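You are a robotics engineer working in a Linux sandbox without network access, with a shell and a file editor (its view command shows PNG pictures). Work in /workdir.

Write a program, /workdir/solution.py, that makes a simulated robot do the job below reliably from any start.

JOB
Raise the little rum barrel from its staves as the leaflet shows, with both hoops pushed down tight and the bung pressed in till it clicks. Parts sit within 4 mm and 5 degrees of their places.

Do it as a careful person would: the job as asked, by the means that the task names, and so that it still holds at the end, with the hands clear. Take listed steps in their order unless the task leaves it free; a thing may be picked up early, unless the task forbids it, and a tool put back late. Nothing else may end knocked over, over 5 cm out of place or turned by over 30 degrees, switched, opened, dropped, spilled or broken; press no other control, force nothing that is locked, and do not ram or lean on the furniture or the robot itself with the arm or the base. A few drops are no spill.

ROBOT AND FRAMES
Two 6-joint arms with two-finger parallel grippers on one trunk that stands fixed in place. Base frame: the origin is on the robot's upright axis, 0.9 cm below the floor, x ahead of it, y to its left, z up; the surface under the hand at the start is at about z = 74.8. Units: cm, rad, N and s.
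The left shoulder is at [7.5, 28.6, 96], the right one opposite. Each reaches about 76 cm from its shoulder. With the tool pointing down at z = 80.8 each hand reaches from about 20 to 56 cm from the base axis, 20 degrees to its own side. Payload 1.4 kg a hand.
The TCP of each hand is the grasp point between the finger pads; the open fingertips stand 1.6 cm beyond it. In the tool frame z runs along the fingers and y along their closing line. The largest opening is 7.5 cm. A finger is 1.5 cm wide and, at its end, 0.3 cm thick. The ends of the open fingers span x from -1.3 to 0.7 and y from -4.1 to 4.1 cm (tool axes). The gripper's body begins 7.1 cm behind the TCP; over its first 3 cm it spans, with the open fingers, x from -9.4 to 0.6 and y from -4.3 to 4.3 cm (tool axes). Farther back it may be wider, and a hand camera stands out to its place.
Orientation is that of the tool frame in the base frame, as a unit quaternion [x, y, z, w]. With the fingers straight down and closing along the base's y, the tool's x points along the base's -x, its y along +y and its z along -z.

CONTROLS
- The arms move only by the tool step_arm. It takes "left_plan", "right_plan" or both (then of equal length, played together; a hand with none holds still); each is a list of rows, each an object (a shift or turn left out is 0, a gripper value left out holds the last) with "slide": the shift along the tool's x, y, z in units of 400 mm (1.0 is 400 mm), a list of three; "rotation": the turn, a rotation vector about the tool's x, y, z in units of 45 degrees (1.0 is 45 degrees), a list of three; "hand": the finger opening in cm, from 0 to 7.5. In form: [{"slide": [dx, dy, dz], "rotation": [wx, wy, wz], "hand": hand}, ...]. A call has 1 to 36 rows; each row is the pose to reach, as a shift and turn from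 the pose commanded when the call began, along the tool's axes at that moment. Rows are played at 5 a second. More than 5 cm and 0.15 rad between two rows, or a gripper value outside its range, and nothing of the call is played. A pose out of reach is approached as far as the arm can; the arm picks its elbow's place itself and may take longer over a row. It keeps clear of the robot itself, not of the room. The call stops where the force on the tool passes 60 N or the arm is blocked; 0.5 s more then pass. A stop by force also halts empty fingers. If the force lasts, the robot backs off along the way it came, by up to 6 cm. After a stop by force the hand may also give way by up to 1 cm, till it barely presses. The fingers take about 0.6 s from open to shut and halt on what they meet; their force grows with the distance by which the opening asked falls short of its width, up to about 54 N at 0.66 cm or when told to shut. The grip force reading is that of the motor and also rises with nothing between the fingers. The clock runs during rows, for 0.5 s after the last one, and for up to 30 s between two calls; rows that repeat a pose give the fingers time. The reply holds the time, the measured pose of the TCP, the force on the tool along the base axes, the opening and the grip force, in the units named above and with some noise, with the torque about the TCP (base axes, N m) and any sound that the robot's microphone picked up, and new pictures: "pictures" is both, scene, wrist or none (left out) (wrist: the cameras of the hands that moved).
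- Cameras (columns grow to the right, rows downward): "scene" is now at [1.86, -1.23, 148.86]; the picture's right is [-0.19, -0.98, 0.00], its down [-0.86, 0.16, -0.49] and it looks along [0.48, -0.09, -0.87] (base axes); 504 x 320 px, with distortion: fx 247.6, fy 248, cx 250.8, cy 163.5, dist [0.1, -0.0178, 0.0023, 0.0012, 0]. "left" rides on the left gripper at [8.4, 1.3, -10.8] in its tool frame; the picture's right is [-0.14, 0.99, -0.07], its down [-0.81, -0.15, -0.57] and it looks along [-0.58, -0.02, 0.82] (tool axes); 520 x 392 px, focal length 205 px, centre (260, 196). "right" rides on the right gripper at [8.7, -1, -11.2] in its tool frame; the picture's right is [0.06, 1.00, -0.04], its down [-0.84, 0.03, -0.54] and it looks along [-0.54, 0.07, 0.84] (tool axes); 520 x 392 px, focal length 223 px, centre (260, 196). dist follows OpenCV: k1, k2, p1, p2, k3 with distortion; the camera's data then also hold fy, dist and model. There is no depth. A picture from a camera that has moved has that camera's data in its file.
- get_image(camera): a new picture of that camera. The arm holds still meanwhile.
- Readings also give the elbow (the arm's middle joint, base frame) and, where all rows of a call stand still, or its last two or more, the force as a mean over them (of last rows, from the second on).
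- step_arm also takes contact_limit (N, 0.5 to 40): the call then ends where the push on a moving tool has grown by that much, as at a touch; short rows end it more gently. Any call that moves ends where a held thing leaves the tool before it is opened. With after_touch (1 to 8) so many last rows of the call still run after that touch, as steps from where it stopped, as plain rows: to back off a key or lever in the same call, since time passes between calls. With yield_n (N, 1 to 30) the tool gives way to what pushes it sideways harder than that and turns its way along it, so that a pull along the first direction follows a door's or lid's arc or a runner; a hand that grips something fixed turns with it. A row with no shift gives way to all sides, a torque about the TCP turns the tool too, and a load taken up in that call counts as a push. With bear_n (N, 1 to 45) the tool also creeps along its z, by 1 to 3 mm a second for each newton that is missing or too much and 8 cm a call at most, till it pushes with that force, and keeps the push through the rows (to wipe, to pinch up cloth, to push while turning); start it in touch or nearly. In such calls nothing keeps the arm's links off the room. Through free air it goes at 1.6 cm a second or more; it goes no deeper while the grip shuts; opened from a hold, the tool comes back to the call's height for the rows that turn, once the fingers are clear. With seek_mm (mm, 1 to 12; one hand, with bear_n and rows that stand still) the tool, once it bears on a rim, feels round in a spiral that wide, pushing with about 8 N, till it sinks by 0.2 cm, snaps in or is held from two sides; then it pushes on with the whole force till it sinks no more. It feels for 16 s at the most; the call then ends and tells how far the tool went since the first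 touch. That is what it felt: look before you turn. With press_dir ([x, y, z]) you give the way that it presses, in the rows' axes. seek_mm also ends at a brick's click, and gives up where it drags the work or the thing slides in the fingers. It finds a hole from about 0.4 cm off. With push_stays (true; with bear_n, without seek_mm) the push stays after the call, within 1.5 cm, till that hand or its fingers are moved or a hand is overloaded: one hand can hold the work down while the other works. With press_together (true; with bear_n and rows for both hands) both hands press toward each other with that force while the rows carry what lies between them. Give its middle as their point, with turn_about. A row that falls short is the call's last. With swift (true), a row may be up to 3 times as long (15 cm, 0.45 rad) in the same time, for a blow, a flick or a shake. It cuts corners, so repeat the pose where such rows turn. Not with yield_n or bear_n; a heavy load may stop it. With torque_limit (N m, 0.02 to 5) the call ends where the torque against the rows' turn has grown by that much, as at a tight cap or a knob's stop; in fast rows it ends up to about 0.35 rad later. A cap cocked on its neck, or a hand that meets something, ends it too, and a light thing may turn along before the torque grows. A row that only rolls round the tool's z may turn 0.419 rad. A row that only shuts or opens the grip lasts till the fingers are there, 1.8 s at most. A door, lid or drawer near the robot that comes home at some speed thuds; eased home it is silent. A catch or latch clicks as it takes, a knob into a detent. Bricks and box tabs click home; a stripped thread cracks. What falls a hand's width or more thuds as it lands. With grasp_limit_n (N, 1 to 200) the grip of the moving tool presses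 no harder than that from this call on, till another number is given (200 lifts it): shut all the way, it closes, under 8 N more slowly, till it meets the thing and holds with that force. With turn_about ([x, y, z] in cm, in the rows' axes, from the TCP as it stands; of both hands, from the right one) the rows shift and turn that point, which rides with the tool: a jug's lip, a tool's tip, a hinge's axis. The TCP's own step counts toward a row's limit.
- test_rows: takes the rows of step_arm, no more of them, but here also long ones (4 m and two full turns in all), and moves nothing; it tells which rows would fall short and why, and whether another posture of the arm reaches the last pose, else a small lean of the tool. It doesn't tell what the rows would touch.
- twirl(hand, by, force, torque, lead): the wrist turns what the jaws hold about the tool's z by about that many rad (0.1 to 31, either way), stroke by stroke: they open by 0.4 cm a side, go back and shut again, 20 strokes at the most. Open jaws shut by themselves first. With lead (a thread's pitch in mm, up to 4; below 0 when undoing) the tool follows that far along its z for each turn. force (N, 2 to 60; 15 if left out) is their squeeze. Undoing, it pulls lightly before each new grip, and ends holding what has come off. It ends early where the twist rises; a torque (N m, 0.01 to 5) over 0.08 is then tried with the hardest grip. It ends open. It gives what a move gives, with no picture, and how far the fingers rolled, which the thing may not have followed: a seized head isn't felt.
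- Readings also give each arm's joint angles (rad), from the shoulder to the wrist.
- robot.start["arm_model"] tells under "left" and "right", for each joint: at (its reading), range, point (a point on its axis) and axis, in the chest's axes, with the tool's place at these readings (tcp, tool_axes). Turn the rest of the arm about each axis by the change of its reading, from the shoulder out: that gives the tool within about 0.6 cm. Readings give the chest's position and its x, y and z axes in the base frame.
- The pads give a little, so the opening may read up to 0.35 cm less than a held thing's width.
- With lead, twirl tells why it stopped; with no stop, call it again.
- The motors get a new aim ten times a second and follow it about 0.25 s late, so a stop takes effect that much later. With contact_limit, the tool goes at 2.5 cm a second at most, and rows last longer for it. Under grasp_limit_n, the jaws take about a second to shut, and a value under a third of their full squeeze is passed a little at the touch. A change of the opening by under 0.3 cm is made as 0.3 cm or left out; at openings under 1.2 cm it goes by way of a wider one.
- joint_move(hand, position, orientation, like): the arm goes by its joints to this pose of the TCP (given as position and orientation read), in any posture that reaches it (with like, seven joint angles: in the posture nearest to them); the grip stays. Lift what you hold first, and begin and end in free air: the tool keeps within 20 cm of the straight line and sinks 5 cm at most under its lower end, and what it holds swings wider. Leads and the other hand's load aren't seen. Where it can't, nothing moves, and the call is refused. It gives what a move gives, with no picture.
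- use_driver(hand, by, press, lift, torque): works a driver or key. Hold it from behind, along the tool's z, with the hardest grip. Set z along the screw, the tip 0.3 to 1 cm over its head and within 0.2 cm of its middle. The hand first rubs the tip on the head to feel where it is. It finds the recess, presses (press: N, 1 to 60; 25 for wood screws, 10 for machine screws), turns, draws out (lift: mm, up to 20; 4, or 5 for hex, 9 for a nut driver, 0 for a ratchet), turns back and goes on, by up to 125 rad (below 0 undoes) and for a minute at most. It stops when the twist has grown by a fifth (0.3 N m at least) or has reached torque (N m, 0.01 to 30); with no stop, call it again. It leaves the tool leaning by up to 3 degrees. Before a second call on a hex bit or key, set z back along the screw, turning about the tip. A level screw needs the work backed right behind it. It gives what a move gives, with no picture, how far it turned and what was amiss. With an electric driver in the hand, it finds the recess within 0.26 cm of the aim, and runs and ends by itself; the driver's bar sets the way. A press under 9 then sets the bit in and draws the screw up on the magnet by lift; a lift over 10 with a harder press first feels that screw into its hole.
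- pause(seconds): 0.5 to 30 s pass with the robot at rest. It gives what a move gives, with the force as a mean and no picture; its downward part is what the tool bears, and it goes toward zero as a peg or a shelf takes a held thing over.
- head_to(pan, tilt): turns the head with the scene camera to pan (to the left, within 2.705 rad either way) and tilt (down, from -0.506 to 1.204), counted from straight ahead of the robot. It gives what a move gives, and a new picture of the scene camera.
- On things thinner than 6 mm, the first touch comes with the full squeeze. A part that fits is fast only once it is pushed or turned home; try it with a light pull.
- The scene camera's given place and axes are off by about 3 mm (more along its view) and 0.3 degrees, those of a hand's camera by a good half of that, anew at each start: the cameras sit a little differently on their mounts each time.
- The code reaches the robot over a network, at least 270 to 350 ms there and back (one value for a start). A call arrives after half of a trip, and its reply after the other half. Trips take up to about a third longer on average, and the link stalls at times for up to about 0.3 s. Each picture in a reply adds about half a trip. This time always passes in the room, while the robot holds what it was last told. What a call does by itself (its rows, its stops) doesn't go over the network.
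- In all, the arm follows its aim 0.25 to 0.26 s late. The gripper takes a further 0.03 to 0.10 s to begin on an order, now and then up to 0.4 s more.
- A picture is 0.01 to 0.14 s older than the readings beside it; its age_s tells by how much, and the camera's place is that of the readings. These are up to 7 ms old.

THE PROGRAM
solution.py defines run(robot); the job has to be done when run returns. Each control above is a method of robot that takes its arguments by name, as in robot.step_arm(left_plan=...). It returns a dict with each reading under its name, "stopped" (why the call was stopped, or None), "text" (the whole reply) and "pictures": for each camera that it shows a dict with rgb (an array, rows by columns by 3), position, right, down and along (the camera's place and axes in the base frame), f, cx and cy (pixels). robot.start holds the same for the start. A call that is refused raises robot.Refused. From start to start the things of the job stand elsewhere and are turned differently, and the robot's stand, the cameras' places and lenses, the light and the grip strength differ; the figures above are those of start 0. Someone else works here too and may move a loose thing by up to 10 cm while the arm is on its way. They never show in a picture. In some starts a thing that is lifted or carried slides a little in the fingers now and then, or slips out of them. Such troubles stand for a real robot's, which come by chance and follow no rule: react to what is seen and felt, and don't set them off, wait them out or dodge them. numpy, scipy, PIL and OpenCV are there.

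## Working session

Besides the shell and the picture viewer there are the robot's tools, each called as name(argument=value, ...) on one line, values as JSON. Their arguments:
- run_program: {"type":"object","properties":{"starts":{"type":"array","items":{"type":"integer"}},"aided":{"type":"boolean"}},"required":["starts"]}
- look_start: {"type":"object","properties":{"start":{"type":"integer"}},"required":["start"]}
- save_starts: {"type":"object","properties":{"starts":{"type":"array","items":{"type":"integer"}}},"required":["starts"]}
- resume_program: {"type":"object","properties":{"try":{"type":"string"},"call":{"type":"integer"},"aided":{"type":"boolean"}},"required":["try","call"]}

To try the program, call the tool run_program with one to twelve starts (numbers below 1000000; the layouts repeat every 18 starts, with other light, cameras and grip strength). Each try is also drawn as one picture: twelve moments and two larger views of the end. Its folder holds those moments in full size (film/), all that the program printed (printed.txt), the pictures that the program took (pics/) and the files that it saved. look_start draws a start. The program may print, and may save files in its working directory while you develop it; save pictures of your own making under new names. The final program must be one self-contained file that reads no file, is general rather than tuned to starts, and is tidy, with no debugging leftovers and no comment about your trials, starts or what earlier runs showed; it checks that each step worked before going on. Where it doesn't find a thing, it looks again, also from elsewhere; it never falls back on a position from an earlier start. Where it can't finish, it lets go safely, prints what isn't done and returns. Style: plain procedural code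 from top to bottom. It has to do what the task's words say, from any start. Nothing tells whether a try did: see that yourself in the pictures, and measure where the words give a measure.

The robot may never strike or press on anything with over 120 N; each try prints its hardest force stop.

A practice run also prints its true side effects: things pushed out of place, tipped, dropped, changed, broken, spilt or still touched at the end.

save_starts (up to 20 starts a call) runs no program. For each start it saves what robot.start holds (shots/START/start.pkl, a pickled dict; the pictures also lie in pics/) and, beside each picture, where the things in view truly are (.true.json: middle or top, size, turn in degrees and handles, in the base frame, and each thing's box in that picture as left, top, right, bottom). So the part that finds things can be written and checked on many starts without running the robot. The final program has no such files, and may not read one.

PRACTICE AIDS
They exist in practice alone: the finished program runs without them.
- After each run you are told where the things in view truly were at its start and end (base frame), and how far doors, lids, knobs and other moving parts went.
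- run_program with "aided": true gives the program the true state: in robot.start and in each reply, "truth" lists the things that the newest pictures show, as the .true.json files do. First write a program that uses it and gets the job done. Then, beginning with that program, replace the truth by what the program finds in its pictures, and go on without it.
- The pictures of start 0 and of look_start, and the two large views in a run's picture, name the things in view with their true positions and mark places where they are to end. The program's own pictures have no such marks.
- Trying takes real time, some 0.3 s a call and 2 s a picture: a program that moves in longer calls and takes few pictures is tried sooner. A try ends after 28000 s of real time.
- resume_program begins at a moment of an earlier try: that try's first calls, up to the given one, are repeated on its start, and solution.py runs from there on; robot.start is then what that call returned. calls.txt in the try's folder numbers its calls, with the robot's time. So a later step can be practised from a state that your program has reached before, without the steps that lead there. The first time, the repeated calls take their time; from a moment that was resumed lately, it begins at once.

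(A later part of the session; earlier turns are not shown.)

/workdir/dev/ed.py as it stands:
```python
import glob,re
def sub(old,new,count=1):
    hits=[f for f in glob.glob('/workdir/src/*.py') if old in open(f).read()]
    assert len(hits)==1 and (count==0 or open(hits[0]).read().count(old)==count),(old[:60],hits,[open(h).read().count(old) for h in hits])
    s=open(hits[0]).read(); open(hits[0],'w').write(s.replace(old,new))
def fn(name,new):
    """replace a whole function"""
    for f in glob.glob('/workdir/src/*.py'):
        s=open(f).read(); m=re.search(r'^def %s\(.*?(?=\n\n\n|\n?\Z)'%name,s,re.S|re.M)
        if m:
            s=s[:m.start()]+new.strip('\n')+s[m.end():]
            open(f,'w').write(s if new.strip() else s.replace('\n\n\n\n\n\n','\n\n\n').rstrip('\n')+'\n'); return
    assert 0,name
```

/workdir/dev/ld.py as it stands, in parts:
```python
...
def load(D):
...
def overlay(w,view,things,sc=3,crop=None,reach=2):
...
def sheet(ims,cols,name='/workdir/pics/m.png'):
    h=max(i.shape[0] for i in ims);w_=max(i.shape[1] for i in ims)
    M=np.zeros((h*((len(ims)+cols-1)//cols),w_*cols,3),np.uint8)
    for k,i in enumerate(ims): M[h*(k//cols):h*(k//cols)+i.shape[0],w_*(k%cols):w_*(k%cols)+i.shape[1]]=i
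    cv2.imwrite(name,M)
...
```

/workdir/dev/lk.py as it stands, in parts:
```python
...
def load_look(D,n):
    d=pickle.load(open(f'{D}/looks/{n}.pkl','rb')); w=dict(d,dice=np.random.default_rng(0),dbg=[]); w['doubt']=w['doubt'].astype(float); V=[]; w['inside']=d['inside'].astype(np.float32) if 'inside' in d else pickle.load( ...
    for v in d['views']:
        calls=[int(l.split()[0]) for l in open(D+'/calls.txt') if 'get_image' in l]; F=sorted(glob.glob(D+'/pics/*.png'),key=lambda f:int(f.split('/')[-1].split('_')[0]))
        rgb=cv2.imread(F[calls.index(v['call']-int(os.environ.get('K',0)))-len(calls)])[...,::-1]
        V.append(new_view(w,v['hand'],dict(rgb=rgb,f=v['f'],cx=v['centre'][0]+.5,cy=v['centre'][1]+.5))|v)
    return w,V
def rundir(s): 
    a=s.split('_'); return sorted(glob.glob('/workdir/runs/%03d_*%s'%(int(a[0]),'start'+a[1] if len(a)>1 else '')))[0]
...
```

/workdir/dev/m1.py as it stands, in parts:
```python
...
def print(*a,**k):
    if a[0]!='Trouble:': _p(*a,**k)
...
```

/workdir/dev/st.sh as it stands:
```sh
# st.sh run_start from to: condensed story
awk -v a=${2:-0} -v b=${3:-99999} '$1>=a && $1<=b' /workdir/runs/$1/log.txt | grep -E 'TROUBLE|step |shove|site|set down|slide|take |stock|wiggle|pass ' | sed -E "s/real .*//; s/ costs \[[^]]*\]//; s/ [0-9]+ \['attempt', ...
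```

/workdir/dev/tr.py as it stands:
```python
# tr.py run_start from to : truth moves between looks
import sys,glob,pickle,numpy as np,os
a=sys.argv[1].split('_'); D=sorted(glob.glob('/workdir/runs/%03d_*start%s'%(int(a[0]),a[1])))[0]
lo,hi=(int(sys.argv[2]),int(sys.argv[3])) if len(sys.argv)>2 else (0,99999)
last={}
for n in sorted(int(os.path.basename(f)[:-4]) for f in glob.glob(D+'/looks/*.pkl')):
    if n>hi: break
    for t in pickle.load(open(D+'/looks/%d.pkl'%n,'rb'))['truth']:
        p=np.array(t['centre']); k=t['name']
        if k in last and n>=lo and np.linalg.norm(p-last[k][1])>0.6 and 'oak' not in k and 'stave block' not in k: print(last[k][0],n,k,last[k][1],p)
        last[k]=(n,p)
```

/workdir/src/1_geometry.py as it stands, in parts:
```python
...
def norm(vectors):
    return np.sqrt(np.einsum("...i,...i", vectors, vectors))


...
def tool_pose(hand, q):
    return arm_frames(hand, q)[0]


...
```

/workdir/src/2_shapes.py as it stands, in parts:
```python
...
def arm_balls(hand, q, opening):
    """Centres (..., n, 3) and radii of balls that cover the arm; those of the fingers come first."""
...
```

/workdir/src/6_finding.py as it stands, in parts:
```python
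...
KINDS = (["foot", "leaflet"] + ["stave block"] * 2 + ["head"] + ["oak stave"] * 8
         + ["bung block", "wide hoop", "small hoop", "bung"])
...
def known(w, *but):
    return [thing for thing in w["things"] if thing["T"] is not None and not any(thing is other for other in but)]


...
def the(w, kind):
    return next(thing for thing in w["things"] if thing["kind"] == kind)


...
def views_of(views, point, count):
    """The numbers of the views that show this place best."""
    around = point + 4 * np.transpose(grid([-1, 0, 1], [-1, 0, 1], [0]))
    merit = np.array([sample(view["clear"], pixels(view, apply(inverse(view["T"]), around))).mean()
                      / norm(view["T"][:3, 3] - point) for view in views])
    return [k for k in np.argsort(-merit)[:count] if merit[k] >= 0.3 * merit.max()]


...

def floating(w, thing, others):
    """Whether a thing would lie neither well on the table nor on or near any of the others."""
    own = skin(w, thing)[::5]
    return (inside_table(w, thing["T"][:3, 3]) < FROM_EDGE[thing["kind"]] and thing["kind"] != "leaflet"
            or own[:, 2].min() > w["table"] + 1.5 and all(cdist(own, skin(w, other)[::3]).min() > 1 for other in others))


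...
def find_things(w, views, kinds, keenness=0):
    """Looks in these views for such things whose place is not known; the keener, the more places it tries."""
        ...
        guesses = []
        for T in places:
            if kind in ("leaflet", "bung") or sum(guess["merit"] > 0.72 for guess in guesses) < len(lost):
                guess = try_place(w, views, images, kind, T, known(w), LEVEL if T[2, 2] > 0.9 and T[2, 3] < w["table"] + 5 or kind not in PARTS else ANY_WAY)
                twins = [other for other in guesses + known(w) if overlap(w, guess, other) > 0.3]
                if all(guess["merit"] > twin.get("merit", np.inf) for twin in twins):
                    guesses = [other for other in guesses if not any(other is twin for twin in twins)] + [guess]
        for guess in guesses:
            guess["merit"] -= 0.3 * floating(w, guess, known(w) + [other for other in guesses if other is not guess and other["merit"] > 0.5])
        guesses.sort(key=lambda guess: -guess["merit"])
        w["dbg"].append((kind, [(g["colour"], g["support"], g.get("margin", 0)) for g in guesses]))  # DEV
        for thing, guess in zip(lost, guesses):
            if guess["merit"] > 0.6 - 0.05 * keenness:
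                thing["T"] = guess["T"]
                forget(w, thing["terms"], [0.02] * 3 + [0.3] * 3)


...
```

```bash
cd /workdir; grep -n "def arm_balls" -B22 -A22 src/2_shapes.py | tail -60; cat > /tmp/t.py <<'EOF'
exec(open('/workdir/dev/ld.py').read())
import re
def moves(D):
    M={}
    with open(D+'/moves.pkl','rb') as f:
        while True:
            try: m=pickle.load(f); M[m['n']]=m
            except EOFError: return M
for f in sorted(glob.glob('/workdir/runs/0[34]*/log.txt')):
    L=[l for l in open(f) if "robot's body" in l and 'TROUBLE' not in l]
    if not L: continue
    M=moves(f[:-8])
    for l in L[:7 if '54' not in f else 2]:
        m=M[int(l.split()[0])]; c,r=arm_balls(m['hand'],m['read'],3)
        k=np.argsort(c[:,0]-r)[:4]
        print(f[14:-8],m['n'],m['hand'],m['read'],'tcp',tool_pose(m['hand'],m['read'])[:3,3].round(0),[(int(j)-len(r),c[j].round(0).tolist(),float(r[j])) for j in k])
EOF
python3 /tmp/t.py
```

```text
133-    for side in (-1, 1):
134-        rings = [rectangle(back - slack, front + slack, *sorted([side * (half - slack), side * (half + thick + slack)]),
135-                           z + slack * (z > 1)) for z, back, front, thick in FINGER_SECTIONS]
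136-        parts.append(loft(capped(rings), ROBOT))
137-    return solid(parts)
138-
139-
140-def finger_balls():
141-    balls = []
142-    for z, count in ((1.45, 3), (0.9, 3), (0.3, 4), (-0.4, 4), (-1.2, 4), (-2.1, 4), (-3.2, 3), (-4.4, 3), (-5.8, 3)):
143-        back, front, thick = (np.interp(z, FINGER_SECTIONS[:, 0], column) for column in FINGER_SECTIONS.T[1:])
144-        radius = max(thick / 2, 0.15)
145-        balls += [(x, radius, z, radius) for x in np.linspace(back + radius, front - radius, count)]
146-    return np.array(balls + [(-8.2, 1.2, -6.9, 1.2)])
147-
148-
149-FINGER_BALLS = finger_balls()
150-PALM_BALLS = np.array([(x, y, -8.3, 2.0) for x in (-7.7, -4.4, -1.1) for y in (-2.9, 0, 2.9)]
151-                      + [(-4.4, 0, -12, 3.2), (-4.4, 0, -16.6, 3.6), (2.5, 0, -10.6, 1.2), (5.2, 0, -11.3, 1.2),
152-                         (9.0, 0, -12.0, 3.0)])
153-
154-
155:def arm_balls(hand, q, opening):
156-    """Centres (..., n, 3) and radii of balls that cover the arm; those of the fingers come first."""
157-    T, points, axes = arm_frames(hand, q)
158-    finger = FINGER_BALLS + [0, opening / 2, 0, 0]
159-    tool = np.concatenate([finger, finger * [1, -1, 1, 1], PALM_BALLS])
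160-    shoulder, elbow, knuckle, wrist = (points[..., k, :] for k in (1, 2, 3, 4))
161-    ahead = -SIDE[hand] * axes[..., 4, :]
162-    links = [(wrist + 6.5 * ahead, 4.2), ((wrist + knuckle) / 2 + 4 * ahead, 4.0), (knuckle, 4.8), (elbow, 6.5)]
163-    links += [(elbow + share * (knuckle - elbow), 4.5) for share in (0.2, 0.4, 0.6, 0.8)]
164-    links += [(shoulder + share * (elbow - shoulder), 4.0) for share in (0.55, 0.75)]
165-    return (np.concatenate([apply(T, tool[:, :3]), np.stack([centre for centre, _ in links], -2)], -2),
166-            np.r_[tool[:, 3], [radius for _, radius in links]])
037_start18 1297 right [ 0.67  0.7   1.23  0.9   1.74 -1.14] tcp [49. -4. 91.] [(-2, [15.0, -23.0, 107.0], 4.0), (-1, [18.0, -21.0, 111.0], 4.0), (-7, [21.0, -18.0, 116.0], 6.5), (-6, [25.0, -15.0, 116.0], 4.5)]
039_start27 1172 left [ 0.69  0.62  1.37  0.94  1.55 -1.45] tcp [44.  3. 89.] [(-2, [14.0, 23.0, 108.0], 4.0), (-1, [16.0, 21.0, 112.0], 4.0), (-7, [19.0, 19.0, 118.0], 6.5), (-6, [23.0, 16.0, 117.0], 4.5)]
041_start54 93 right [-0.53 -0.57  2.29  1.36  0.9  -0.35] tcp [ 19. -27.  99.] [(-7, [-5.0, -24.0, 118.0], 6.5), (-1, [-2.0, -26.0, 113.0], 4.0), (-6, [-0.0, -26.0, 119.0], 4.5), (-2, [1.0, -27.0, 108.0], 4.0)]
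041_start54 146 right [-0.53 -0.57  2.29  1.36  0.91 -0.34] tcp [ 19. -27.  99.] [(-7, [-5.0, -24.0, 118.0], 6.5), (-1, [-2.0, -26.0, 113.0], 4.0), (-6, [-0.0, -26.0, 119.0], 4.5), (-2, [1.0, -27.0, 108.0], 4.0)]
041_start59 564 right [ 0.86  0.12  2.41  0.36  1.38 -0.5 ] tcp [22. -9. 81.] [(-7, [9.0, -26.0, 122.0], 6.5), (-2, [8.0, -27.0, 110.0], 4.0), (-1, [9.0, -27.0, 116.0], 4.0), (-6, [12.0, -23.0, 119.0], 4.5)]
041_start59 772 right [ 0.71  0.05  2.44  0.57  1.53 -0.58] tcp [ 23. -17.  82.] [(-7, [9.0, -28.0, 122.0], 6.5), (-2, [8.0, -28.0, 111.0], 4.0), (-1, [8.0, -28.0, 116.0], 4.0), (-6, [11.0, -25.0, 119.0], 4.5)]
041_start59 1155 right [ 0.67  0.11  2.46  0.54  1.14 -0.69] tcp [ 19. -14.  81.] [(-7, [10.0, -27.0, 122.0], 6.5), (-2, [9.0, -28.0, 110.0], 4.0), (-1, [9.0, -27.0, 116.0], 4.0), (-6, [13.0, -25.0, 119.0], 4.5)]
041_start59 1159 right [ 0.72  0.16  2.5   0.45  1.14 -0.66] tcp [ 18. -13.  79.] [(-7, [11.0, -26.0, 122.0], 6.5), (-2, [9.0, -27.0, 110.0], 4.0), (-1, [10.0, -27.0, 116.0], 4.0), (-6, [13.0, -24.0, 118.0], 4.5)]
041_start59 1163 right [ 0.82  0.08  2.44  0.36  1.4  -0.51] tcp [ 23. -10.  82.] [(-7, [9.0, -27.0, 122.0], 6.5), (-2, [8.0, -28.0, 110.0], 4.0), (-1, [8.0, -27.0, 116.0], 4.0), (-6, [11.0, -24.0, 119.0], 4.5)]
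041_start59 1269 right [ 0.3  -0.8   2.32  1.31  1.37  0.09] tcp [ 15. -23.  98.] [(-7, [-10.0, -35.0, 114.0], 6.5), (-6, [-6.0, -34.0, 116.0], 4.5), (-1, [-6.0, -34.0, 110.0], 4.0), (-2, [-2.0, -33.0, 106.0], 4.0)]
041_start59 1286 right [ 0.8   0.18  2.36  0.68  1.54 -1.49] tcp [ 25. -16.  81.] [(-7, [11.0, -25.0, 122.0], 6.5), (-2, [9.0, -27.0, 110.0], 4.0), (-1, [10.0, -26.0, 115.0], 4.0), (-6, [13.0, -22.0, 119.0], 4.5)]
```

View /workdir/runs/041_start54/film.png

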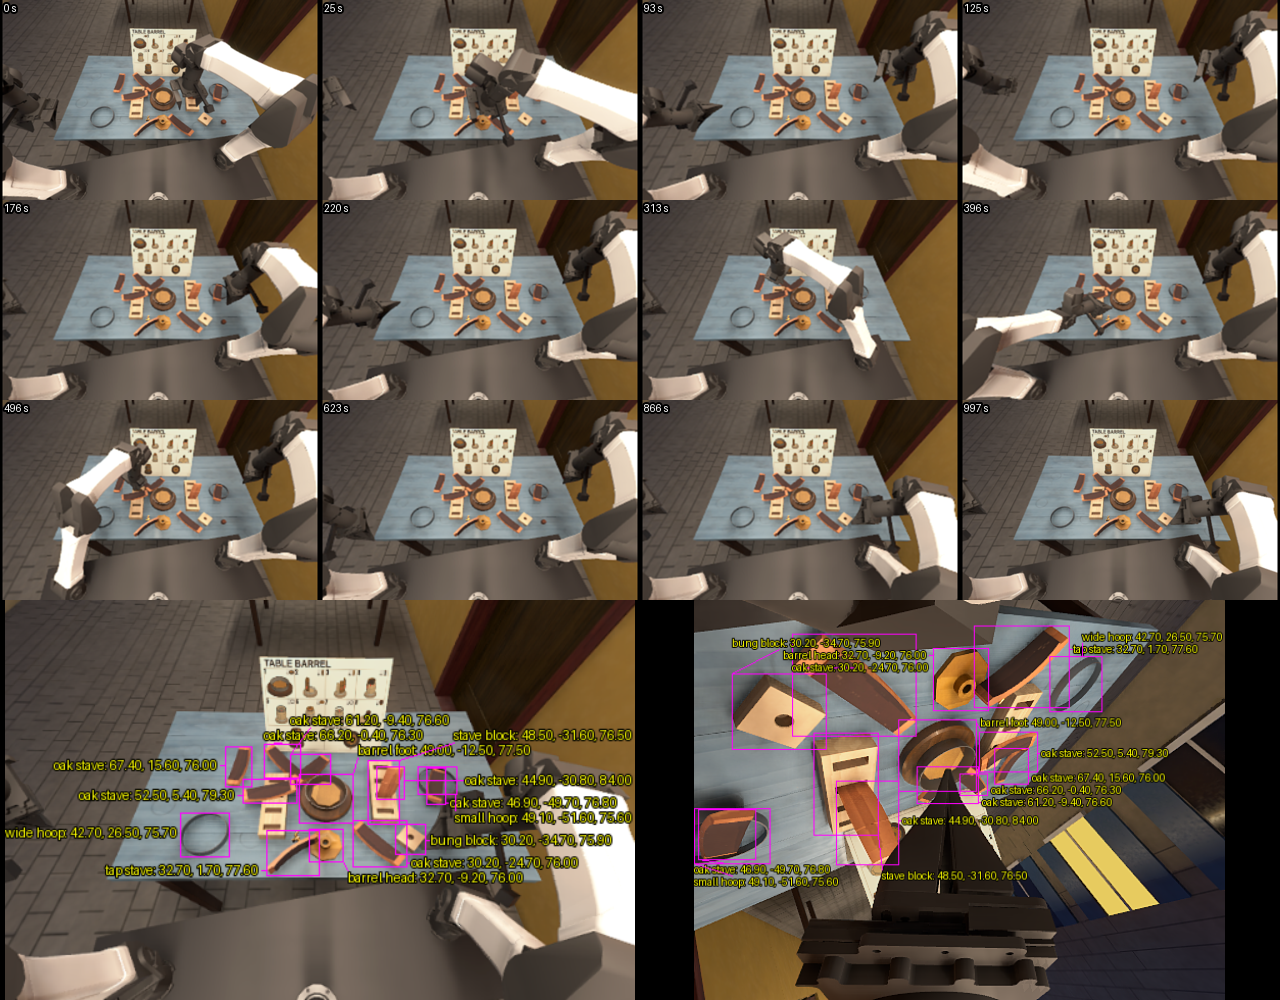

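```bash
cd /workdir && sh dev/st.sh 041_start56 | head -14; python3 dev/tr.py 41_56 | head -20; awk '$1>=38 && $1<=66' runs/041_start56/log.txt | cut -c1-170
```

```text
38 stock foot:88 stav:98 stav:87 head:LOST o96 o92 o94 o87 o86 o83 o94 oLOST bung:87 wide:83 smal:82 bung:93
38 SNAP step foot 
78 stock foot:89 stav:98 stav:85 head:56 o89 o93 o95 o89 o92 o91 o93 oLOST bung:91 wide:84 smal:80 bung:92
78 site [37. 5.] ['head']
78 take head [37.53 -0.72 74.05] left grip [-0.14 -0.14 2.68] [-0. 0. -1.] 5.18
81 TROUBLE the head is not where it was thought to be ['ready_foot place_foot move_part set_down fetch pick_up take approach confirm']
81 SNAP step foot 
142 stock foot:88 stav:98 stav:89 head:LOST o87 o95 o95 o90 o94 o92 o92 oLOST bung:84 wide:87 smal:85 bung:93
142 site [37. 5.] []
142 slide foot [51.91 2.35] [37. 5.] -0.90 left 0.83
159 site [37.19 5.16] []
179 SNAP step stave 1 
241 stock foot:89 stav:98 stav:88 head:LOST o91 o95 o92 o88 o93 o92 o92 oLOST bung:88 wide:87 smal:84 bung:91
241 TROUBLE no tap stave was found ['recover']
149 154 barrel foot [52.1  2.3 76.2] [37.4  5.  76.2]
149 154 tap stave [37.6  2.6 75.8] [28.9  4.7  5.4]
149 154 barrel head [37.7 -0.8 74.8] [ 19.  -26.3   1.3]
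38   study o 7 -8.8/-10.0 o 2 -8.4/-9.9 o 6 -10.3/-10.0 o 3 -10.7/-10.1 o 4 -9.2/-10.3 o 9 -8.3/-10.3 o 6 -11.8/-9.5
38     look lllllllllrrrrrrrrr oak  83/563 foot 88/2779 bung 93/243 oak  86/849 stav 87/1238
38 stock foot:88 leaf:0 stav:98 stav:87 head:LOST oak :96 oak :92 oak :94 oak :87 oak :86 oak :83 oak :94 oak :LOST bung:87 wide:83 smal:82 bung:93
38 SNAP step foot real 185 s, clock 41, cpu 44, size 1.018
39      . l [ 34.53  26.68 101.69] op 0.00 F [2 2 2] e [-2  1 -2  0  3 -8]
42      . l [25.94 36.07 97.59] op 0.00 F [-3 -2 -2] e [-2  9  4 -4  2 -1]
45      . l [51.5   5.73 97.35] op 0.00 F [-1  1  0] e [ -3  -1   3 -13  -2   1]
48      . l [43.2  43.05 99.24] op 0.00 F [ 5 -2  1] e [ 0  3 -5 11 -1  3]
51      . l [ 45.88  45.66 100.95] op 0.00 F [6 1 2] e [-1  8 -5  5 -5 -1]
54      . l [ 35.19  49.13 106.56] op 0.00 F [2 0 2] e [-3 -4  4  0 -5 -3]
57      . l [ 32.67  42.82 106.17] op 0.00 F [-2  0 -3] e [ 2  4  3  3 -1 -2]
59      . r [ 35.67 -29.07 100.11] op 0.00 F [ 2 -3  0] e [  7  -9   8 -14   4  14]
62      . r [ 25.61 -36.86  96.35] op 0.00 F [-4  0 -2] e [2 4 4 1 3 0]
65      . r [ 52.18  -6.73 100.85] op 0.00 F [-7 -6 -4] e [ -2   1   1 -10  -2   2]
```

```bash
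cd /workdir && cat > dev/at.py <<'EOF'
# at.py run look x y [n] [scale]: crops round a place
import sys
A=sys.argv[1:]
__name__='x'
exec(open('/workdir/dev/lk.py').read())
w,V=load_look(rundir(A[0]),int(A[1])); p=np.array([float(A[2]),float(A[3]),w['table']+(float(A[6]) if len(A)>6 else 2)])
n=int(A[4]) if len(A)>4 else 4; sc=float(A[5]) if len(A)>5 else 2
sheet([overlay(w,V[k],[t for t in known(w) if norm(t['T'][:3,3]-p)<20 and t['kind']!='leaflet'],sc,(p,(300,260))) for k in views_of(V,p,n)],4)
EOF
python3 dev/at.py 41_56 38 37.6 1 8 1.8; grep stock runs/*_start20/log.txt runs/*_start2/log.txt 2>/dev/null | head -3 | cut -c1-220
```

```text
(no output)
```

View /workdir/pics/m.png

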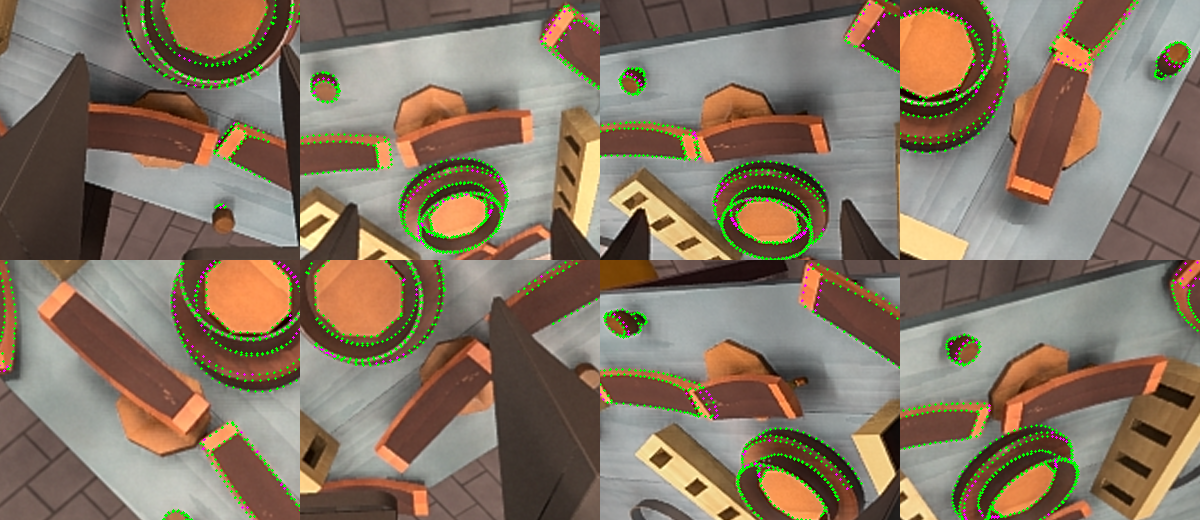

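```bash
cd /workdir && cat > /tmp/t3.py <<'EOF'
import sys
__name__='x'
exec(open('/workdir/dev/lk.py').read())
w,V=load_look(rundir('41_56'),38)
_t=try_place
def try_place(w,views,images,kind,T,others,spread):
    g=_t(w,views,images,kind,T,others,spread)
    if norm(g['T'][:2,3]-[37.6,1])<9: print(kind,T[:3,3],T[:3,0],T[:3,2],'->',g['T'][:3,3],g['T'][:3,0],g['T'][:3,2],'%.2f %.2f'%(g['colour'],g['support']))
    return g
print(w['table'])
for k in range(3):
    print('keen',k); find_things(w,V,KINDS,k); print([t['kind'] for t in w['things'] if t['T'] is None])
d=pickle.load(open(glob.glob('/workdir/runs/034_start20/looks/38.pkl')[0],'rb')); t=the(d,'tap stave'); print(d['table'],t['T'][:3,3],t['T'][:3,0],t['T'][:3,2],t['support'])
EOF
python3 /tmp/t3.py
```

```text
73.96515347854753
keen 0
head [37.   -1.   73.97] [ 0.97 -0.22  0.  ] [0. 0. 1.] -> [37.51 -0.75 74.07] [ 0.94 -0.34 -0.  ] [ 0. -0.  1.] 0.46 0.50
head [35.    2.   73.97] [0.96 0.29 0.  ] [0. 0. 1.] -> [37.5  -0.74 74.04] [ 0.93  0.36 -0.  ] [0. 0. 1.] 0.45 0.48
head [34.   -2.   73.97] [0.96 0.29 0.  ] [0. 0. 1.] -> [37.57 -0.82 73.99] [0.98 0.21 0.  ] [-0.  0.  1.] 0.44 0.43
head [38.   -4.   73.97] [ 0.92 -0.39  0.  ] [0. 0. 1.] -> [37.51 -0.74 74.08] [ 0.94 -0.34 -0.  ] [ 0.   -0.01  1.  ] 0.47 0.50
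oak stave [35.37  4.81 82.17] [-0.99 -0.16  0.  ] [0. 0. 1.] -> [36.62  3.75 81.71] [-0.96  0.01  0.29] [ 0.27 -0.29  0.92] 0.55 0.18
oak stave [45.7   1.71 84.32] [-1.   -0.09 -0.02] [-0.02 -0.    1.  ] -> [46.12  1.4  83.25] [-0.99 -0.16  0.05] [ 0.05 -0.05  1.  ] 0.53 0.26
oak stave [38.    2.   76.57] [-0.03  0.2  -0.98] [ 0.17 -0.96 -0.2 ] -> [37.52  2.53 77.32] [-0.04  0.15 -0.99] [ 0.24 -0.96 -0.15] 0.39 0.85
oak stave [35.   -5.   78.36] [-0.    0.39  0.92] [-0.    0.92 -0.39] -> [36.33 -4.15 78.  ] [-0.    0.34  0.94] [-0.12  0.93 -0.34] 0.40 0.23
oak stave [38.   -4.   75.72] [-0.  0.  1.] [ 0.64 -0.77  0.  ] -> [37.39 -4.85 75.11] [-0.45 -0.26  0.85] [ 0.51 -0.86  0.01] 0.51 0.31
oak stave [35.    1.   76.35] [0.95 0.   0.32] [-0.  1.  0.] -> [36.44  2.87 75.98] [0.88 0.04 0.47] [-0.1   0.99  0.11] 0.52 0.29
['head', 'oak stave']
keen 1
head [37.   -2.   73.97] [0.96 0.29 0.  ] [0. 0. 1.] -> [37.52 -0.75 74.08] [0.91 0.42 0.01] [-0.01 -0.    1.  ] 0.46 0.50
head [36.    1.   73.97] [ 1.   -0.05  0.  ] [0. 0. 1.] -> [37.51 -0.75 74.05] [0.93 0.37 0.  ] [-0.  0.  1.] 0.48 0.48
head [37.    4.   73.97] [0.96 0.29 0.  ] [0. 0. 1.] -> [37.53 -0.8  74.03] [ 1.   -0.05  0.01] [-0.01 -0.    1.  ] 0.46 0.40
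head [40.   -3.   73.97] [0.99 0.12 0.  ] [0. 0. 1.] -> [37.51 -0.74 74.05] [ 0.92  0.4  -0.  ] [ 0. -0.  1.] 0.47 0.49
head [37.    8.   73.97] [0.96 0.29 0.  ] [0. 0. 1.] -> [37.34  5.78 73.78] [0.9  0.44 0.01] [-0.01 -0.    1.  ] 0.35 0.16
head [34.   -3.   73.97] [ 0.92 -0.39  0.  ] [0. 0. 1.] -> [37.5  -0.74 74.04] [ 0.94 -0.34 -0.01] [ 0.01 -0.    1.  ] 0.49 0.49
head [33.    0.   73.97] [0.96 0.29 0.  ] [0. 0. 1.] -> [37.51 -0.75 74.06] [ 0.91  0.42 -0.  ] [ 0. -0.  1.] 0.46 0.50
head [37.   -6.   73.97] [0.96 0.29 0.  ] [0. 0. 1.] -> [37.09 -1.91 74.22] [ 0.9   0.45 -0.  ] [-0.  0.  1.] 0.39 0.26
oak stave [36.25  6.43 82.17] [-0.5   0.86  0.  ] [0. 0. 1.] -> [36.66  6.63 81.66] [-0.35  0.88  0.32] [ 0.14 -0.29  0.95] 0.49 0.23
oak stave [34.66  7.47 82.17] [-0.99  0.14  0.  ] [0. 0. 1.] -> [34.49  7.21 82.54] [-0.98  0.19 -0.03] [-0.04 -0.04  1.  ] 0.44 0.21
oak stave [45.7   1.71 84.32] [-1.   -0.09 -0.02] [-0.02 -0.    1.  ] -> [46.08  2.63 83.69] [-0.99 -0.09  0.05] [0.04 0.17 0.98] 0.45 0.24
oak stave [35.   -1.   76.35] [-0.93 -0.17  0.32] [-0.18  0.98  0.  ] -> [34.59 -1.48 75.32] [-0.93 -0.23  0.29] [-0.09  0.9   0.42] 0.51 0.25
oak stave [36.    3.   76.96] [-0.03 -0.2   0.98] [-0.17 -0.97 -0.2 ] -> [35.73  2.2  77.27] [-0.34 -0.25  0.91] [-0.1  -0.95 -0.3 ] 0.44 0.31
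oak stave [35.    6.   76.35] [-0.93  0.16  0.32] [-0.17 -0.99  0.  ] -> [34.53  3.59 76.24] [-0.99  0.08  0.15] [-0.12 -0.95 -0.29] 0.53 0.28
oak stave [40.    2.   76.35] [0.93 0.17 0.32] [ 0.18 -0.98  0.  ] -> [40.13  2.14 75.55] [ 0.94  0.27 -0.21] [ 0.25 -0.96 -0.13] 0.44 0.35
oak stave [39.    5.   76.35] [0.89 0.33 0.32] [ 0.34 -0.94  0.  ] -> [37.96  4.88 77.06] [ 0.97  0.03 -0.22] [ 0.09 -0.96  0.27] 0.45 0.22
oak stave [40.   -4.   76.35] [ 0.93 -0.16  0.32] [-0.17 -0.99  0.  ] -> [40.46 -4.98 75.41] [ 0.86 -0.18  0.47] [-0.07 -0.97 -0.24] 0.47 0.40
['head', 'oak stave']
keen 2
head [38.   -1.   73.97] [ 1.   -0.05  0.  ] [0. 0. 1.] -> [37.52 -0.74 74.08] [ 0.94 -0.34  0.  ] [-0.   -0.01  1.  ] 0.48 0.50
head [37.    4.   73.97] [0.96 0.29 0.  ] [0. 0. 1.] -> [37.24  2.98 73.97] [0.97 0.26 0.01] [-0.01 -0.    1.  ] 0.42 0.17
head [39.   -4.   73.97] [0.96 0.29 0.  ] [0. 0. 1.] -> [37.52 -0.74 74.07] [0.91 0.42 0.  ] [-0. -0.  1.] 0.47 0.50
head [38.    7.   73.97] [0.99 0.12 0.  ] [0. 0. 1.] -> [37.64  5.72 73.95] [ 0.97  0.23 -0.  ] [0. 0. 1.] 0.39 0.16
head [41.    0.   73.97] [ 1.   -0.05  0.  ] [0. 0. 1.] -> [40.46  0.18 73.73] [ 0.97 -0.25 -0.  ] [ 0. -0.  1.] 0.40 0.17
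head [40.    3.   73.97] [0.96 0.29 0.  ] [0. 0. 1.] -> [36.93  1.54 74.14] [ 0.98  0.18 -0.01] [ 0.01 -0.    1.  ] 0.40 0.18
head [35.   -2.   73.97] [ 0.92 -0.39  0.  ] [0. 0. 1.] -> [37.51 -0.75 74.07] [ 0.94 -0.34 -0.  ] [ 0. -0.  1.] 0.50 0.50
head [37.   10.   73.97] [0.96 0.29 0.  ] [0. 0. 1.] -> [37.6   5.88 73.98] [ 0.95  0.3  -0.  ] [0. 0. 1.] 0.38 0.16
head [40.   -7.   73.97] [0.96 0.29 0.  ] [0. 0. 1.] -> [39.   -3.65 73.92] [0.9  0.44 0.  ] [-0. -0.  1.] 0.39 0.21
head [42.   -3.   73.97] [ 0.92 -0.39  0.  ] [0. 0. 1.] -> [40.88 -2.56 74.06] [ 0.92 -0.38 -0.  ] [ 0. -0.  1.] 0.38 0.17
head [36.   -5.   73.97] [0.96 0.29 0.  ] [0. 0. 1.] -> [37.52 -0.74 74.1 ] [0.9  0.43 0.01] [-0.01 -0.    1.  ] 0.48 0.50
oak stave [35.22  9.3  82.17] [-0.74  0.68  0.  ] [0. 0. 1.] -> [35.85  8.89 81.11] [-0.67  0.75  0.  ] [0.07 0.05 1.  ] 0.49 0.24
oak stave [36.2   7.27 82.17] [-0.23  0.97  0.  ] [0. 0. 1.] -> [36.33  6.75 80.9 ] [-0.16  0.94  0.31] [ 0.03 -0.31  0.95] 0.52 0.23
oak stave [45.7   1.71 84.32] [-1.   -0.09 -0.02] [-0.02 -0.    1.  ] -> [45.6   1.79 83.64] [-0.97 -0.22 -0.05] [-0.04 -0.03  1.  ] 0.49 0.21
oak stave [46.4  -0.63 84.31] [-0.88 -0.47 -0.02] [-0.02 -0.01  1.  ] -> [46.31 -0.59 82.7 ] [-0.75 -0.66 -0.1 ] [ 0.24 -0.4   0.88] 0.44 0.23
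oak stave [36.    3.   75.72] [-0. -0.  1.] [0.17 0.99 0.  ] -> [36.1   3.04 76.27] [-0.32 -0.07  0.94] [0.21 0.97 0.14] 0.55 0.30
oak stave [39.    2.   75.95] [ 0.47  0.35 -0.81] [ 0.34 -0.92 -0.2 ] -> [37.53  2.53 77.32] [-0.03  0.15 -0.99] [ 0.24 -0.96 -0.15] 0.47 0.85
['head', 'oak stave']Traceback (most recent call last):
  File "/tmp/t3.py", line 13, in <module>
    d=pickle.load(open(glob.glob('/workdir/runs/034_start20/looks/38.pkl')[0],'rb')); t=the(d,'tap stave'); print(d['table'],t['T'][:3,3],t['T'][:3,0],t['T'][:3,2],t['support'])
                                                                                        ~~~^^^^^^^^^^^^^^^
  File "/workdir/src/6_finding.py", line 27, in the
    return next(thing for thing in w["things"] if thing["kind"] == kind)
StopIteration
```

```bash
cd /workdir && cat > /tmp/e2.py <<'EOF'
exec(open('/workdir/dev/ed.py').read())
sub('''def floating(w, thing, others):
    """Whether a thing would lie neither well on the table nor on or near any of the others."""''','''def floating(w, thing, others, gap):
    """Whether a thing would lie neither well on the table, within this gap, nor on or near any of the others."""''')
sub('''own[:, 2].min() > w["table"] + 1.5 and all(''','''own[:, 2].min() > w["table"] + gap and all(''')
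sub('''            guess["merit"] -= 0.3 * floating(w, guess, known(w) + [other for other in guesses if other is not guess and other["merit"] > 0.5])''',
'''            others = known(w) + [other for other in guesses if other is not guess and other["merit"] > 0.5]
            guess["merit"] -= 0.3 * floating(w, guess, others, 1.5 + 1.5 * keenness)''')
EOF
python3 /tmp/e2.py; sh dev/st.sh 041_start66 | head -24; python3 dev/at.py 41_66 38 67 13 8 2.2
```

```text
38 stock foot:88 stav:90 stav:82 head:95 o93 o92 o90 o87 o89 o88 o84 tap :86 bung:83 wide:81 smal:76 bung:93
38 SNAP step foot 
38 site [38. 0.] ['head oak stave']
38 take head [33.82 -1.81 75.22] right grip [-0.2 -0. 2.55] [ 0. 0. -1.] 4.92
48 set down head [ 29.64 -47.71 75.21]
61 site [38. 0.] ['oak stave']
61 take oak stave [58.01 1.16 77.02] right grip [-0.5 0. 5.44] [ 0.54 -0. -0.84] 6.54
77 pass right [ 0.21 0. -0.99] [-1. 0. 0.]
97 set down oak stave [42.21 38.96 76.9 ]
112 site [38. 0.] []
112 slide foot [50.94 -9.05] [38. 0.] 0.90 right 0.92
129 site [38.19 -0.1 ] []
144 SNAP step stave 1 
147 take tap stave [67.18 13.21 76.69] left grip [ 2.11 -2.47 0.16] [-0.48 0.87 -0.1 ] 6.00
152 TROUBLE the oak stave is not where it was thought to be ['raise_stave bring fetch pick_up take approach confirm']
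152 SNAP step stave 1 
219 stock foot:86 stav:92 stav:78 head:93 o97 o90 o86 o93 o89 o92 o94 tap :88 bung:95 wide:78 smal:67 bung:93
219 take tap stave [67.23 13.23 76.68] left grip [ 2.11 -2.47 0.16] [-0.48 0.87 -0.1 ] 6.00
224 TROUBLE the oak stave is not where it was thought to be ['raise_stave bring fetch pick_up take approach confirm']
224 SNAP step stave 1 
288 stock foot:86 stav:95 stav:78 head:93 o96 o90 o89 o97 o93 o89 o92 tap :86 bung:94 wide:78 smal:69 bung:94
288 take tap stave [67.22 13.25 76.67] left grip [ 2.11 -2.47 0.16] [-0.48 0.87 -0.1 ] 6.00
293 TROUBLE the oak stave is not where it was thought to be ['raise_stave bring fetch pick_up take approach confirm']
293 SNAP step stave 1 
```

View /workdir/pics/m.png

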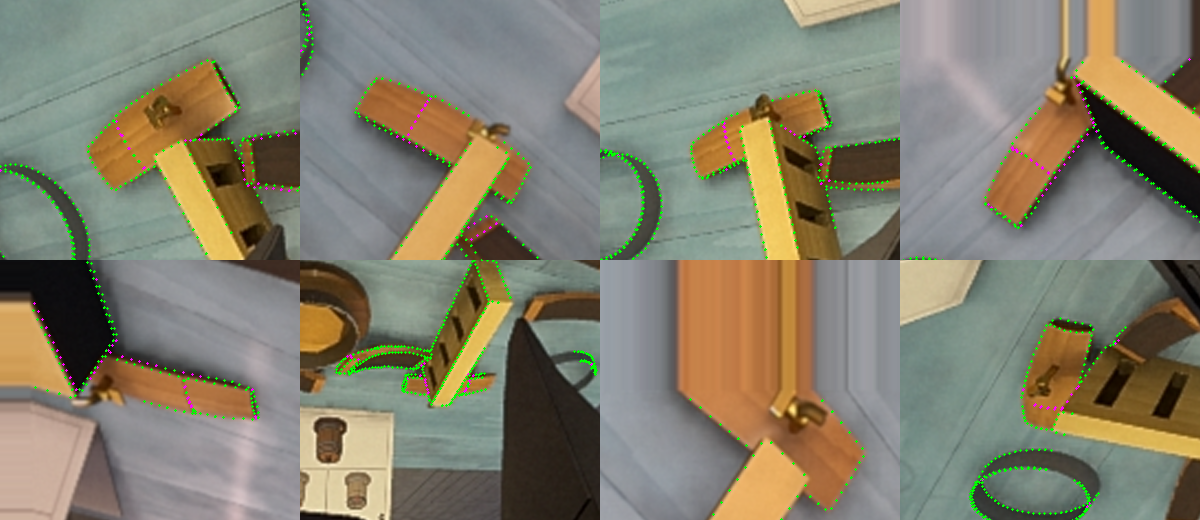

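```bash
cd /workdir && awk '$1>=147 && $1<=152' runs/041_start66/log.txt | cut -c1-170; python3 dev/lk.py 41_66 2 1.2 150 152
```

```text
147 placing [0.6 inf]
147 take tap stave [67.18 13.21 76.69] left costs [13.8  inf] grip [ 2.11 -2.47  0.16] [-0.48  0.87 -0.1 ] 6.00
148      . l [60.28 14.25 81.15] op 6.04 F [2 2 2] e [-1 -2  7  0  3 -5]
150     look l stav 88/62 tap  63/88 wide 75/62
151      . l [62.88 13.7  79.7 ] op 6.04 F [-4  0  2] e [-2 -2  6  0 -8 -2]
152     look l stav 87/51 tap  40/87
152   steer left miss 0.29 [ 0.04  0.23 -0.17] [-0.57  0.39  0.03] [0.01 0.   0.  ]
152 TROUBLE the oak stave is not where it was thought to be 8 ['attempt', 'raise_stave', 'bring', 'fetch', 'pick_up', 'take', 'approach', 'confirm']
152 SNAP step stave 1 real 398 s, clock 336, cpu 46, size 0.942
```

View /workdir/pics/m.png

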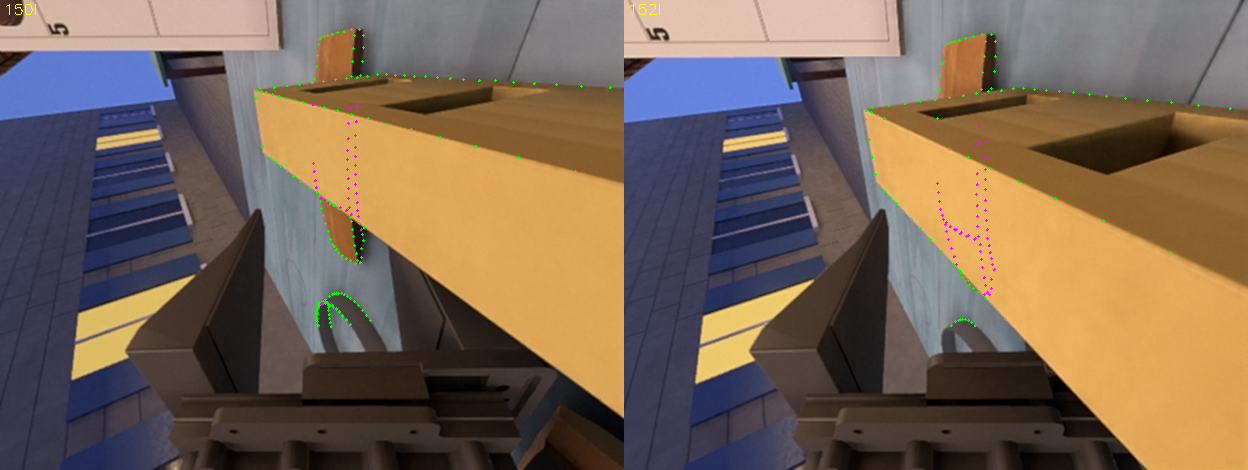

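```bash
cd /workdir && sed -n 1,128p src/2_shapes.py
```

```text
# ---------------------------------------------------------------- shapes of the parts and of the robot

TABLE, OAK, CHAR, STEEL, WALNUT, PINE, FELT, PAPER, BRASS, ROBOT = range(10)


def loft(rings, paint):
    """Quads that join each ring of points to the next, and the paint of each quad."""
    low, high = np.asarray(rings[:-1], float), np.asarray(rings[1:], float)
    quads = np.stack([low, np.roll(low, -1, 1), np.roll(high, -1, 1), high], 2)
    paint = np.asarray(paint)
    return quads.reshape(-1, 4, 3), np.broadcast_to(paint[:, None] if paint.ndim == 1 else paint, quads.shape[:2]).ravel()


def capped(rings):
    rings = np.asarray(rings, float)
    return np.concatenate([0 * rings[:1] + rings[0].mean(0), rings, 0 * rings[:1] + rings[-1].mean(0)])


def lathe(profile, paint, sides=32):
    """A turned body from its (radius, height) outline; with eight sides the radius is that of the flats."""
    angle = (np.arange(sides) + 0.5) * 2 * np.pi / sides
    grow = 1 / np.cos(np.pi / sides) ** (1 if sides == 8 else 0.75)
    return loft([np.c_[grow * r * np.cos(angle), grow * r * np.sin(angle), z + 0 * angle] for r, z in profile], paint)


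def rectangle(x0, x1, y0, y1, z):
    return [(x1, y0, z), (x1, y1, z), (x0, y1, z), (x0, y0, z)]


def block(width, length, height, paint=PINE):
    rings = [rectangle(-width / 2, width / 2, -length / 2, length / 2, z) for z in (-height / 2, height / 2)]
    return loft(capped(rings), paint)


def patch(width, length, z, paint):
    """A slot in a block's top, or the felt under it."""
    rings = [rectangle(-width * share, width * share, -length * share, length * share, z) for share in (0.51, 0.5, 0)]
    return loft(rings[1:], paint) if z > 0 else loft(rings[::-1], [paint, PINE])


def placed(T, part):
    return apply(T, part[0]), part[1]


def spread_over(lengths, step):
    """Even steps along each of these lengths: the length's number and the share of it, for every step."""
    counts = np.maximum(np.round(lengths / step), 1).astype(int)
    which = np.repeat(np.arange(len(counts)), counts)
    return which, (np.arange(len(which)) - (np.cumsum(counts) - counts)[which] + 0.5) / counts[which]


def solid(parts):
    """A body's faces, with points along its edges and on its skin."""
    quads, paint = (np.concatenate(column) for column in zip(*parts))
    normal = np.cross(quads[:, 2] - quads[:, 0], quads[:, 3] - quads[:, 1])
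    real = norm(normal) > 1e-7
    quads, paint, normal = quads[real], paint[real], unit(normal[real])
    start, end = quads.reshape(-1, 3), np.roll(quads, -1, 1).reshape(-1, 3)
    real = np.flatnonzero(norm(end - start) > 0.15)
    twins = real[np.array(sorted(cKDTree((start + end)[real]).query_pairs(1e-6)))]
    start, run = start[twins[:, 0]], (end - start)[twins[:, 0]]
    edge, share = spread_over(norm(run), 0.7)
    faces = twins[edge].T // 4
    strip, up = spread_over(norm(quads[:, 2:].mean(1) - quads[:, :2].mean(1)), 0.45)
    left, right = (quads[strip, a] + up[:, None] * (quads[strip, b] - quads[strip, a]) for a, b in ((0, 3), (1, 2)))
    spot, across = spread_over(norm(right - left), 0.45)
    return {"quads": quads, "paint": paint, "normal": normal, "radius": norm(quads).max(),
            "edge": start[edge] + share[:, None] * run[edge], "edge way": unit(run[edge]), "edge faces": faces,
            "crease": (dot(*normal[faces]) < 0.8) | np.not_equal(*paint[faces]),
            "skin": left[spot] + across[:, None] * (right - left)[spot], "skin face": strip[spot]}


# A stave's sections: height from its middle, and how far its flat inside and round outside are from the barrel's axis.
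STAVE_SECTIONS = np.array([[-7.86, 4.31, 5.5], [-6.67, 4.31, 5.77], [-5.2, 4.75, 6.05], [-3.5, 5.07, 6.31],
                           [-1.8, 5.23, 6.49], [0, 5.27, 6.58], [1.4, 5.21, 6.58], [2.76, 5.08, 6.5], [2.76, 5.08, 6.37],
                           [4.6, 4.73, 6.16], [6.28, 4.21, 5.86], [6.28, 4.55, 5.86], [7.86, 4.55, 5.48]])
STAVE_RADIUS, STAVE_END, STAVE_LEDGE, STAVE_STEP = 6.0, 7.86, 6.28, 2.76
TAP_POINTS = np.array([[1.2, 0, -3.2], [2.05, 0, -3.3], [2.05, 0, -2.5], [2.05, 0, -1.6], [3.0, 0, -3.25], [3.6, 0, -3.9]])
GROOVE_HEIGHT, BAND_HEIGHT = 2.15, 4.92
BLOCK_SLOTS = (-8.25, -2.75, 2.75, 8.25)
HOOPS = {"wide hoop": (6.55, 6.27, 1.76), "small hoop": (6.07, 5.69, 1.48)}   # lower radius, upper radius, height


def stave():
    """Its middle is at the origin; x points out of the barrel and z up it."""
    angle = np.linspace(-EIGHTH / 2, EIGHTH / 2, 5)
    rings = [np.c_[np.r_[outside * np.cos(angle), inside, inside] - STAVE_RADIUS,
                   np.r_[outside * np.sin(angle), inside * np.tan(angle[[-1, 0]])], [z] * 7]
             for z, inside, outside in STAVE_SECTIONS]
    paint = np.full((len(rings) + 1, 7), OAK)
    paint[2:-3, 5] = CHAR
    return loft(capped(rings), paint)


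def hoop(lower, upper, height):
    return lathe([(lower, 0), (upper, height), (upper - 0.17, height), (lower - 0.17, 0), (lower, 0)], STEEL)


SHAPES = {
    "oak stave": solid([stave()]),
    "tap stave": solid([stave(), placed(shift(1.7, 0, -3.2), block(2.8, 0.8, 0.8, BRASS)),
                        placed(shift(2.05, 0, -2.5), block(1.1, 1.3, 2.7, BRASS)),
                        placed(shift(3.45, 0, -3.7), block(1.2, 0.8, 1.7, BRASS))]),
    "foot": solid([lathe([(0, 0), (8.2, 0), (8.2, 1.77), (7.82, GROOVE_HEIGHT), (5.72, GROOVE_HEIGHT), (6.29, BAND_HEIGHT),
                          (6.1, BAND_HEIGHT), (5.55, GROOVE_HEIGHT), (4.2, GROOVE_HEIGHT)],
                         [WALNUT] * 4 + [STEEL] * 3 + [WALNUT]),
                   lathe([(4.23, GROOVE_HEIGHT), (4.23, 3.33), (0, 3.33)], OAK, 8)]),
    "wide hoop": solid([hoop(*HOOPS["wide hoop"])]),
    "small hoop": solid([hoop(*HOOPS["small hoop"])]),
    "head": solid([lathe([(1, 0), (4.49, 0), (4.48, 0.78), (1, 0.78)], OAK, 8),
                   lathe([(1.56, 0.78), (1.56, 2.23), (0.77, 2.23), (0.77, 0)], [OAK, OAK, CHAR], 16)]),
    "bung": solid([lathe([(0, 0), (0.62, 0), (0.62, 1.3), (1.26, 1.3), (1.26, 2.6), (1.06, 2.8), (0, 2.8)], WALNUT, 16)]),
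    "stave block": solid([block(7.45, 21.9, 2.98), patch(6.7, 21.2, -1.5, FELT)]
                         + [placed(shift(0, y), patch(4.8, 1.5, 1.5, WALNUT)) for y in BLOCK_SLOTS]),
    "bung block": solid([block(5.87, 5.87, 2.04), patch(5.15, 5.15, -1.03, FELT)]),
    "leaflet": solid([loft(capped([rectangle(0.72 * z, 0.72 * z + 0.5, -20, 20, z) for z in np.linspace(0, 25, 6)]), PAPER)])}
WEIGHTS = {"oak stave": 0.5, "tap stave": 0.6, "foot": 4.5, "wide hoop": 0.7, "small hoop": 0.55, "head": 0.4, "bung": 0.1}      # N

FINGER_SECTIONS = np.array([[-6.4, -6.0, 0.9, 2.4], [-4.6, -4.7, 0.8, 2.15], [-1.3, -2.6, 0.7, 0.7],
                            [0.0, -1.75, 0.7, 0.45], [1.6, -0.6, 0.55, 0.2]])   # z, back x, front x, thickness
FINGERTIP = 1.6


def gripper_shape(opening):
    """The gripper, a little oversize, as it hides things in pictures."""
    half, slack = opening / 2, 0.3
```

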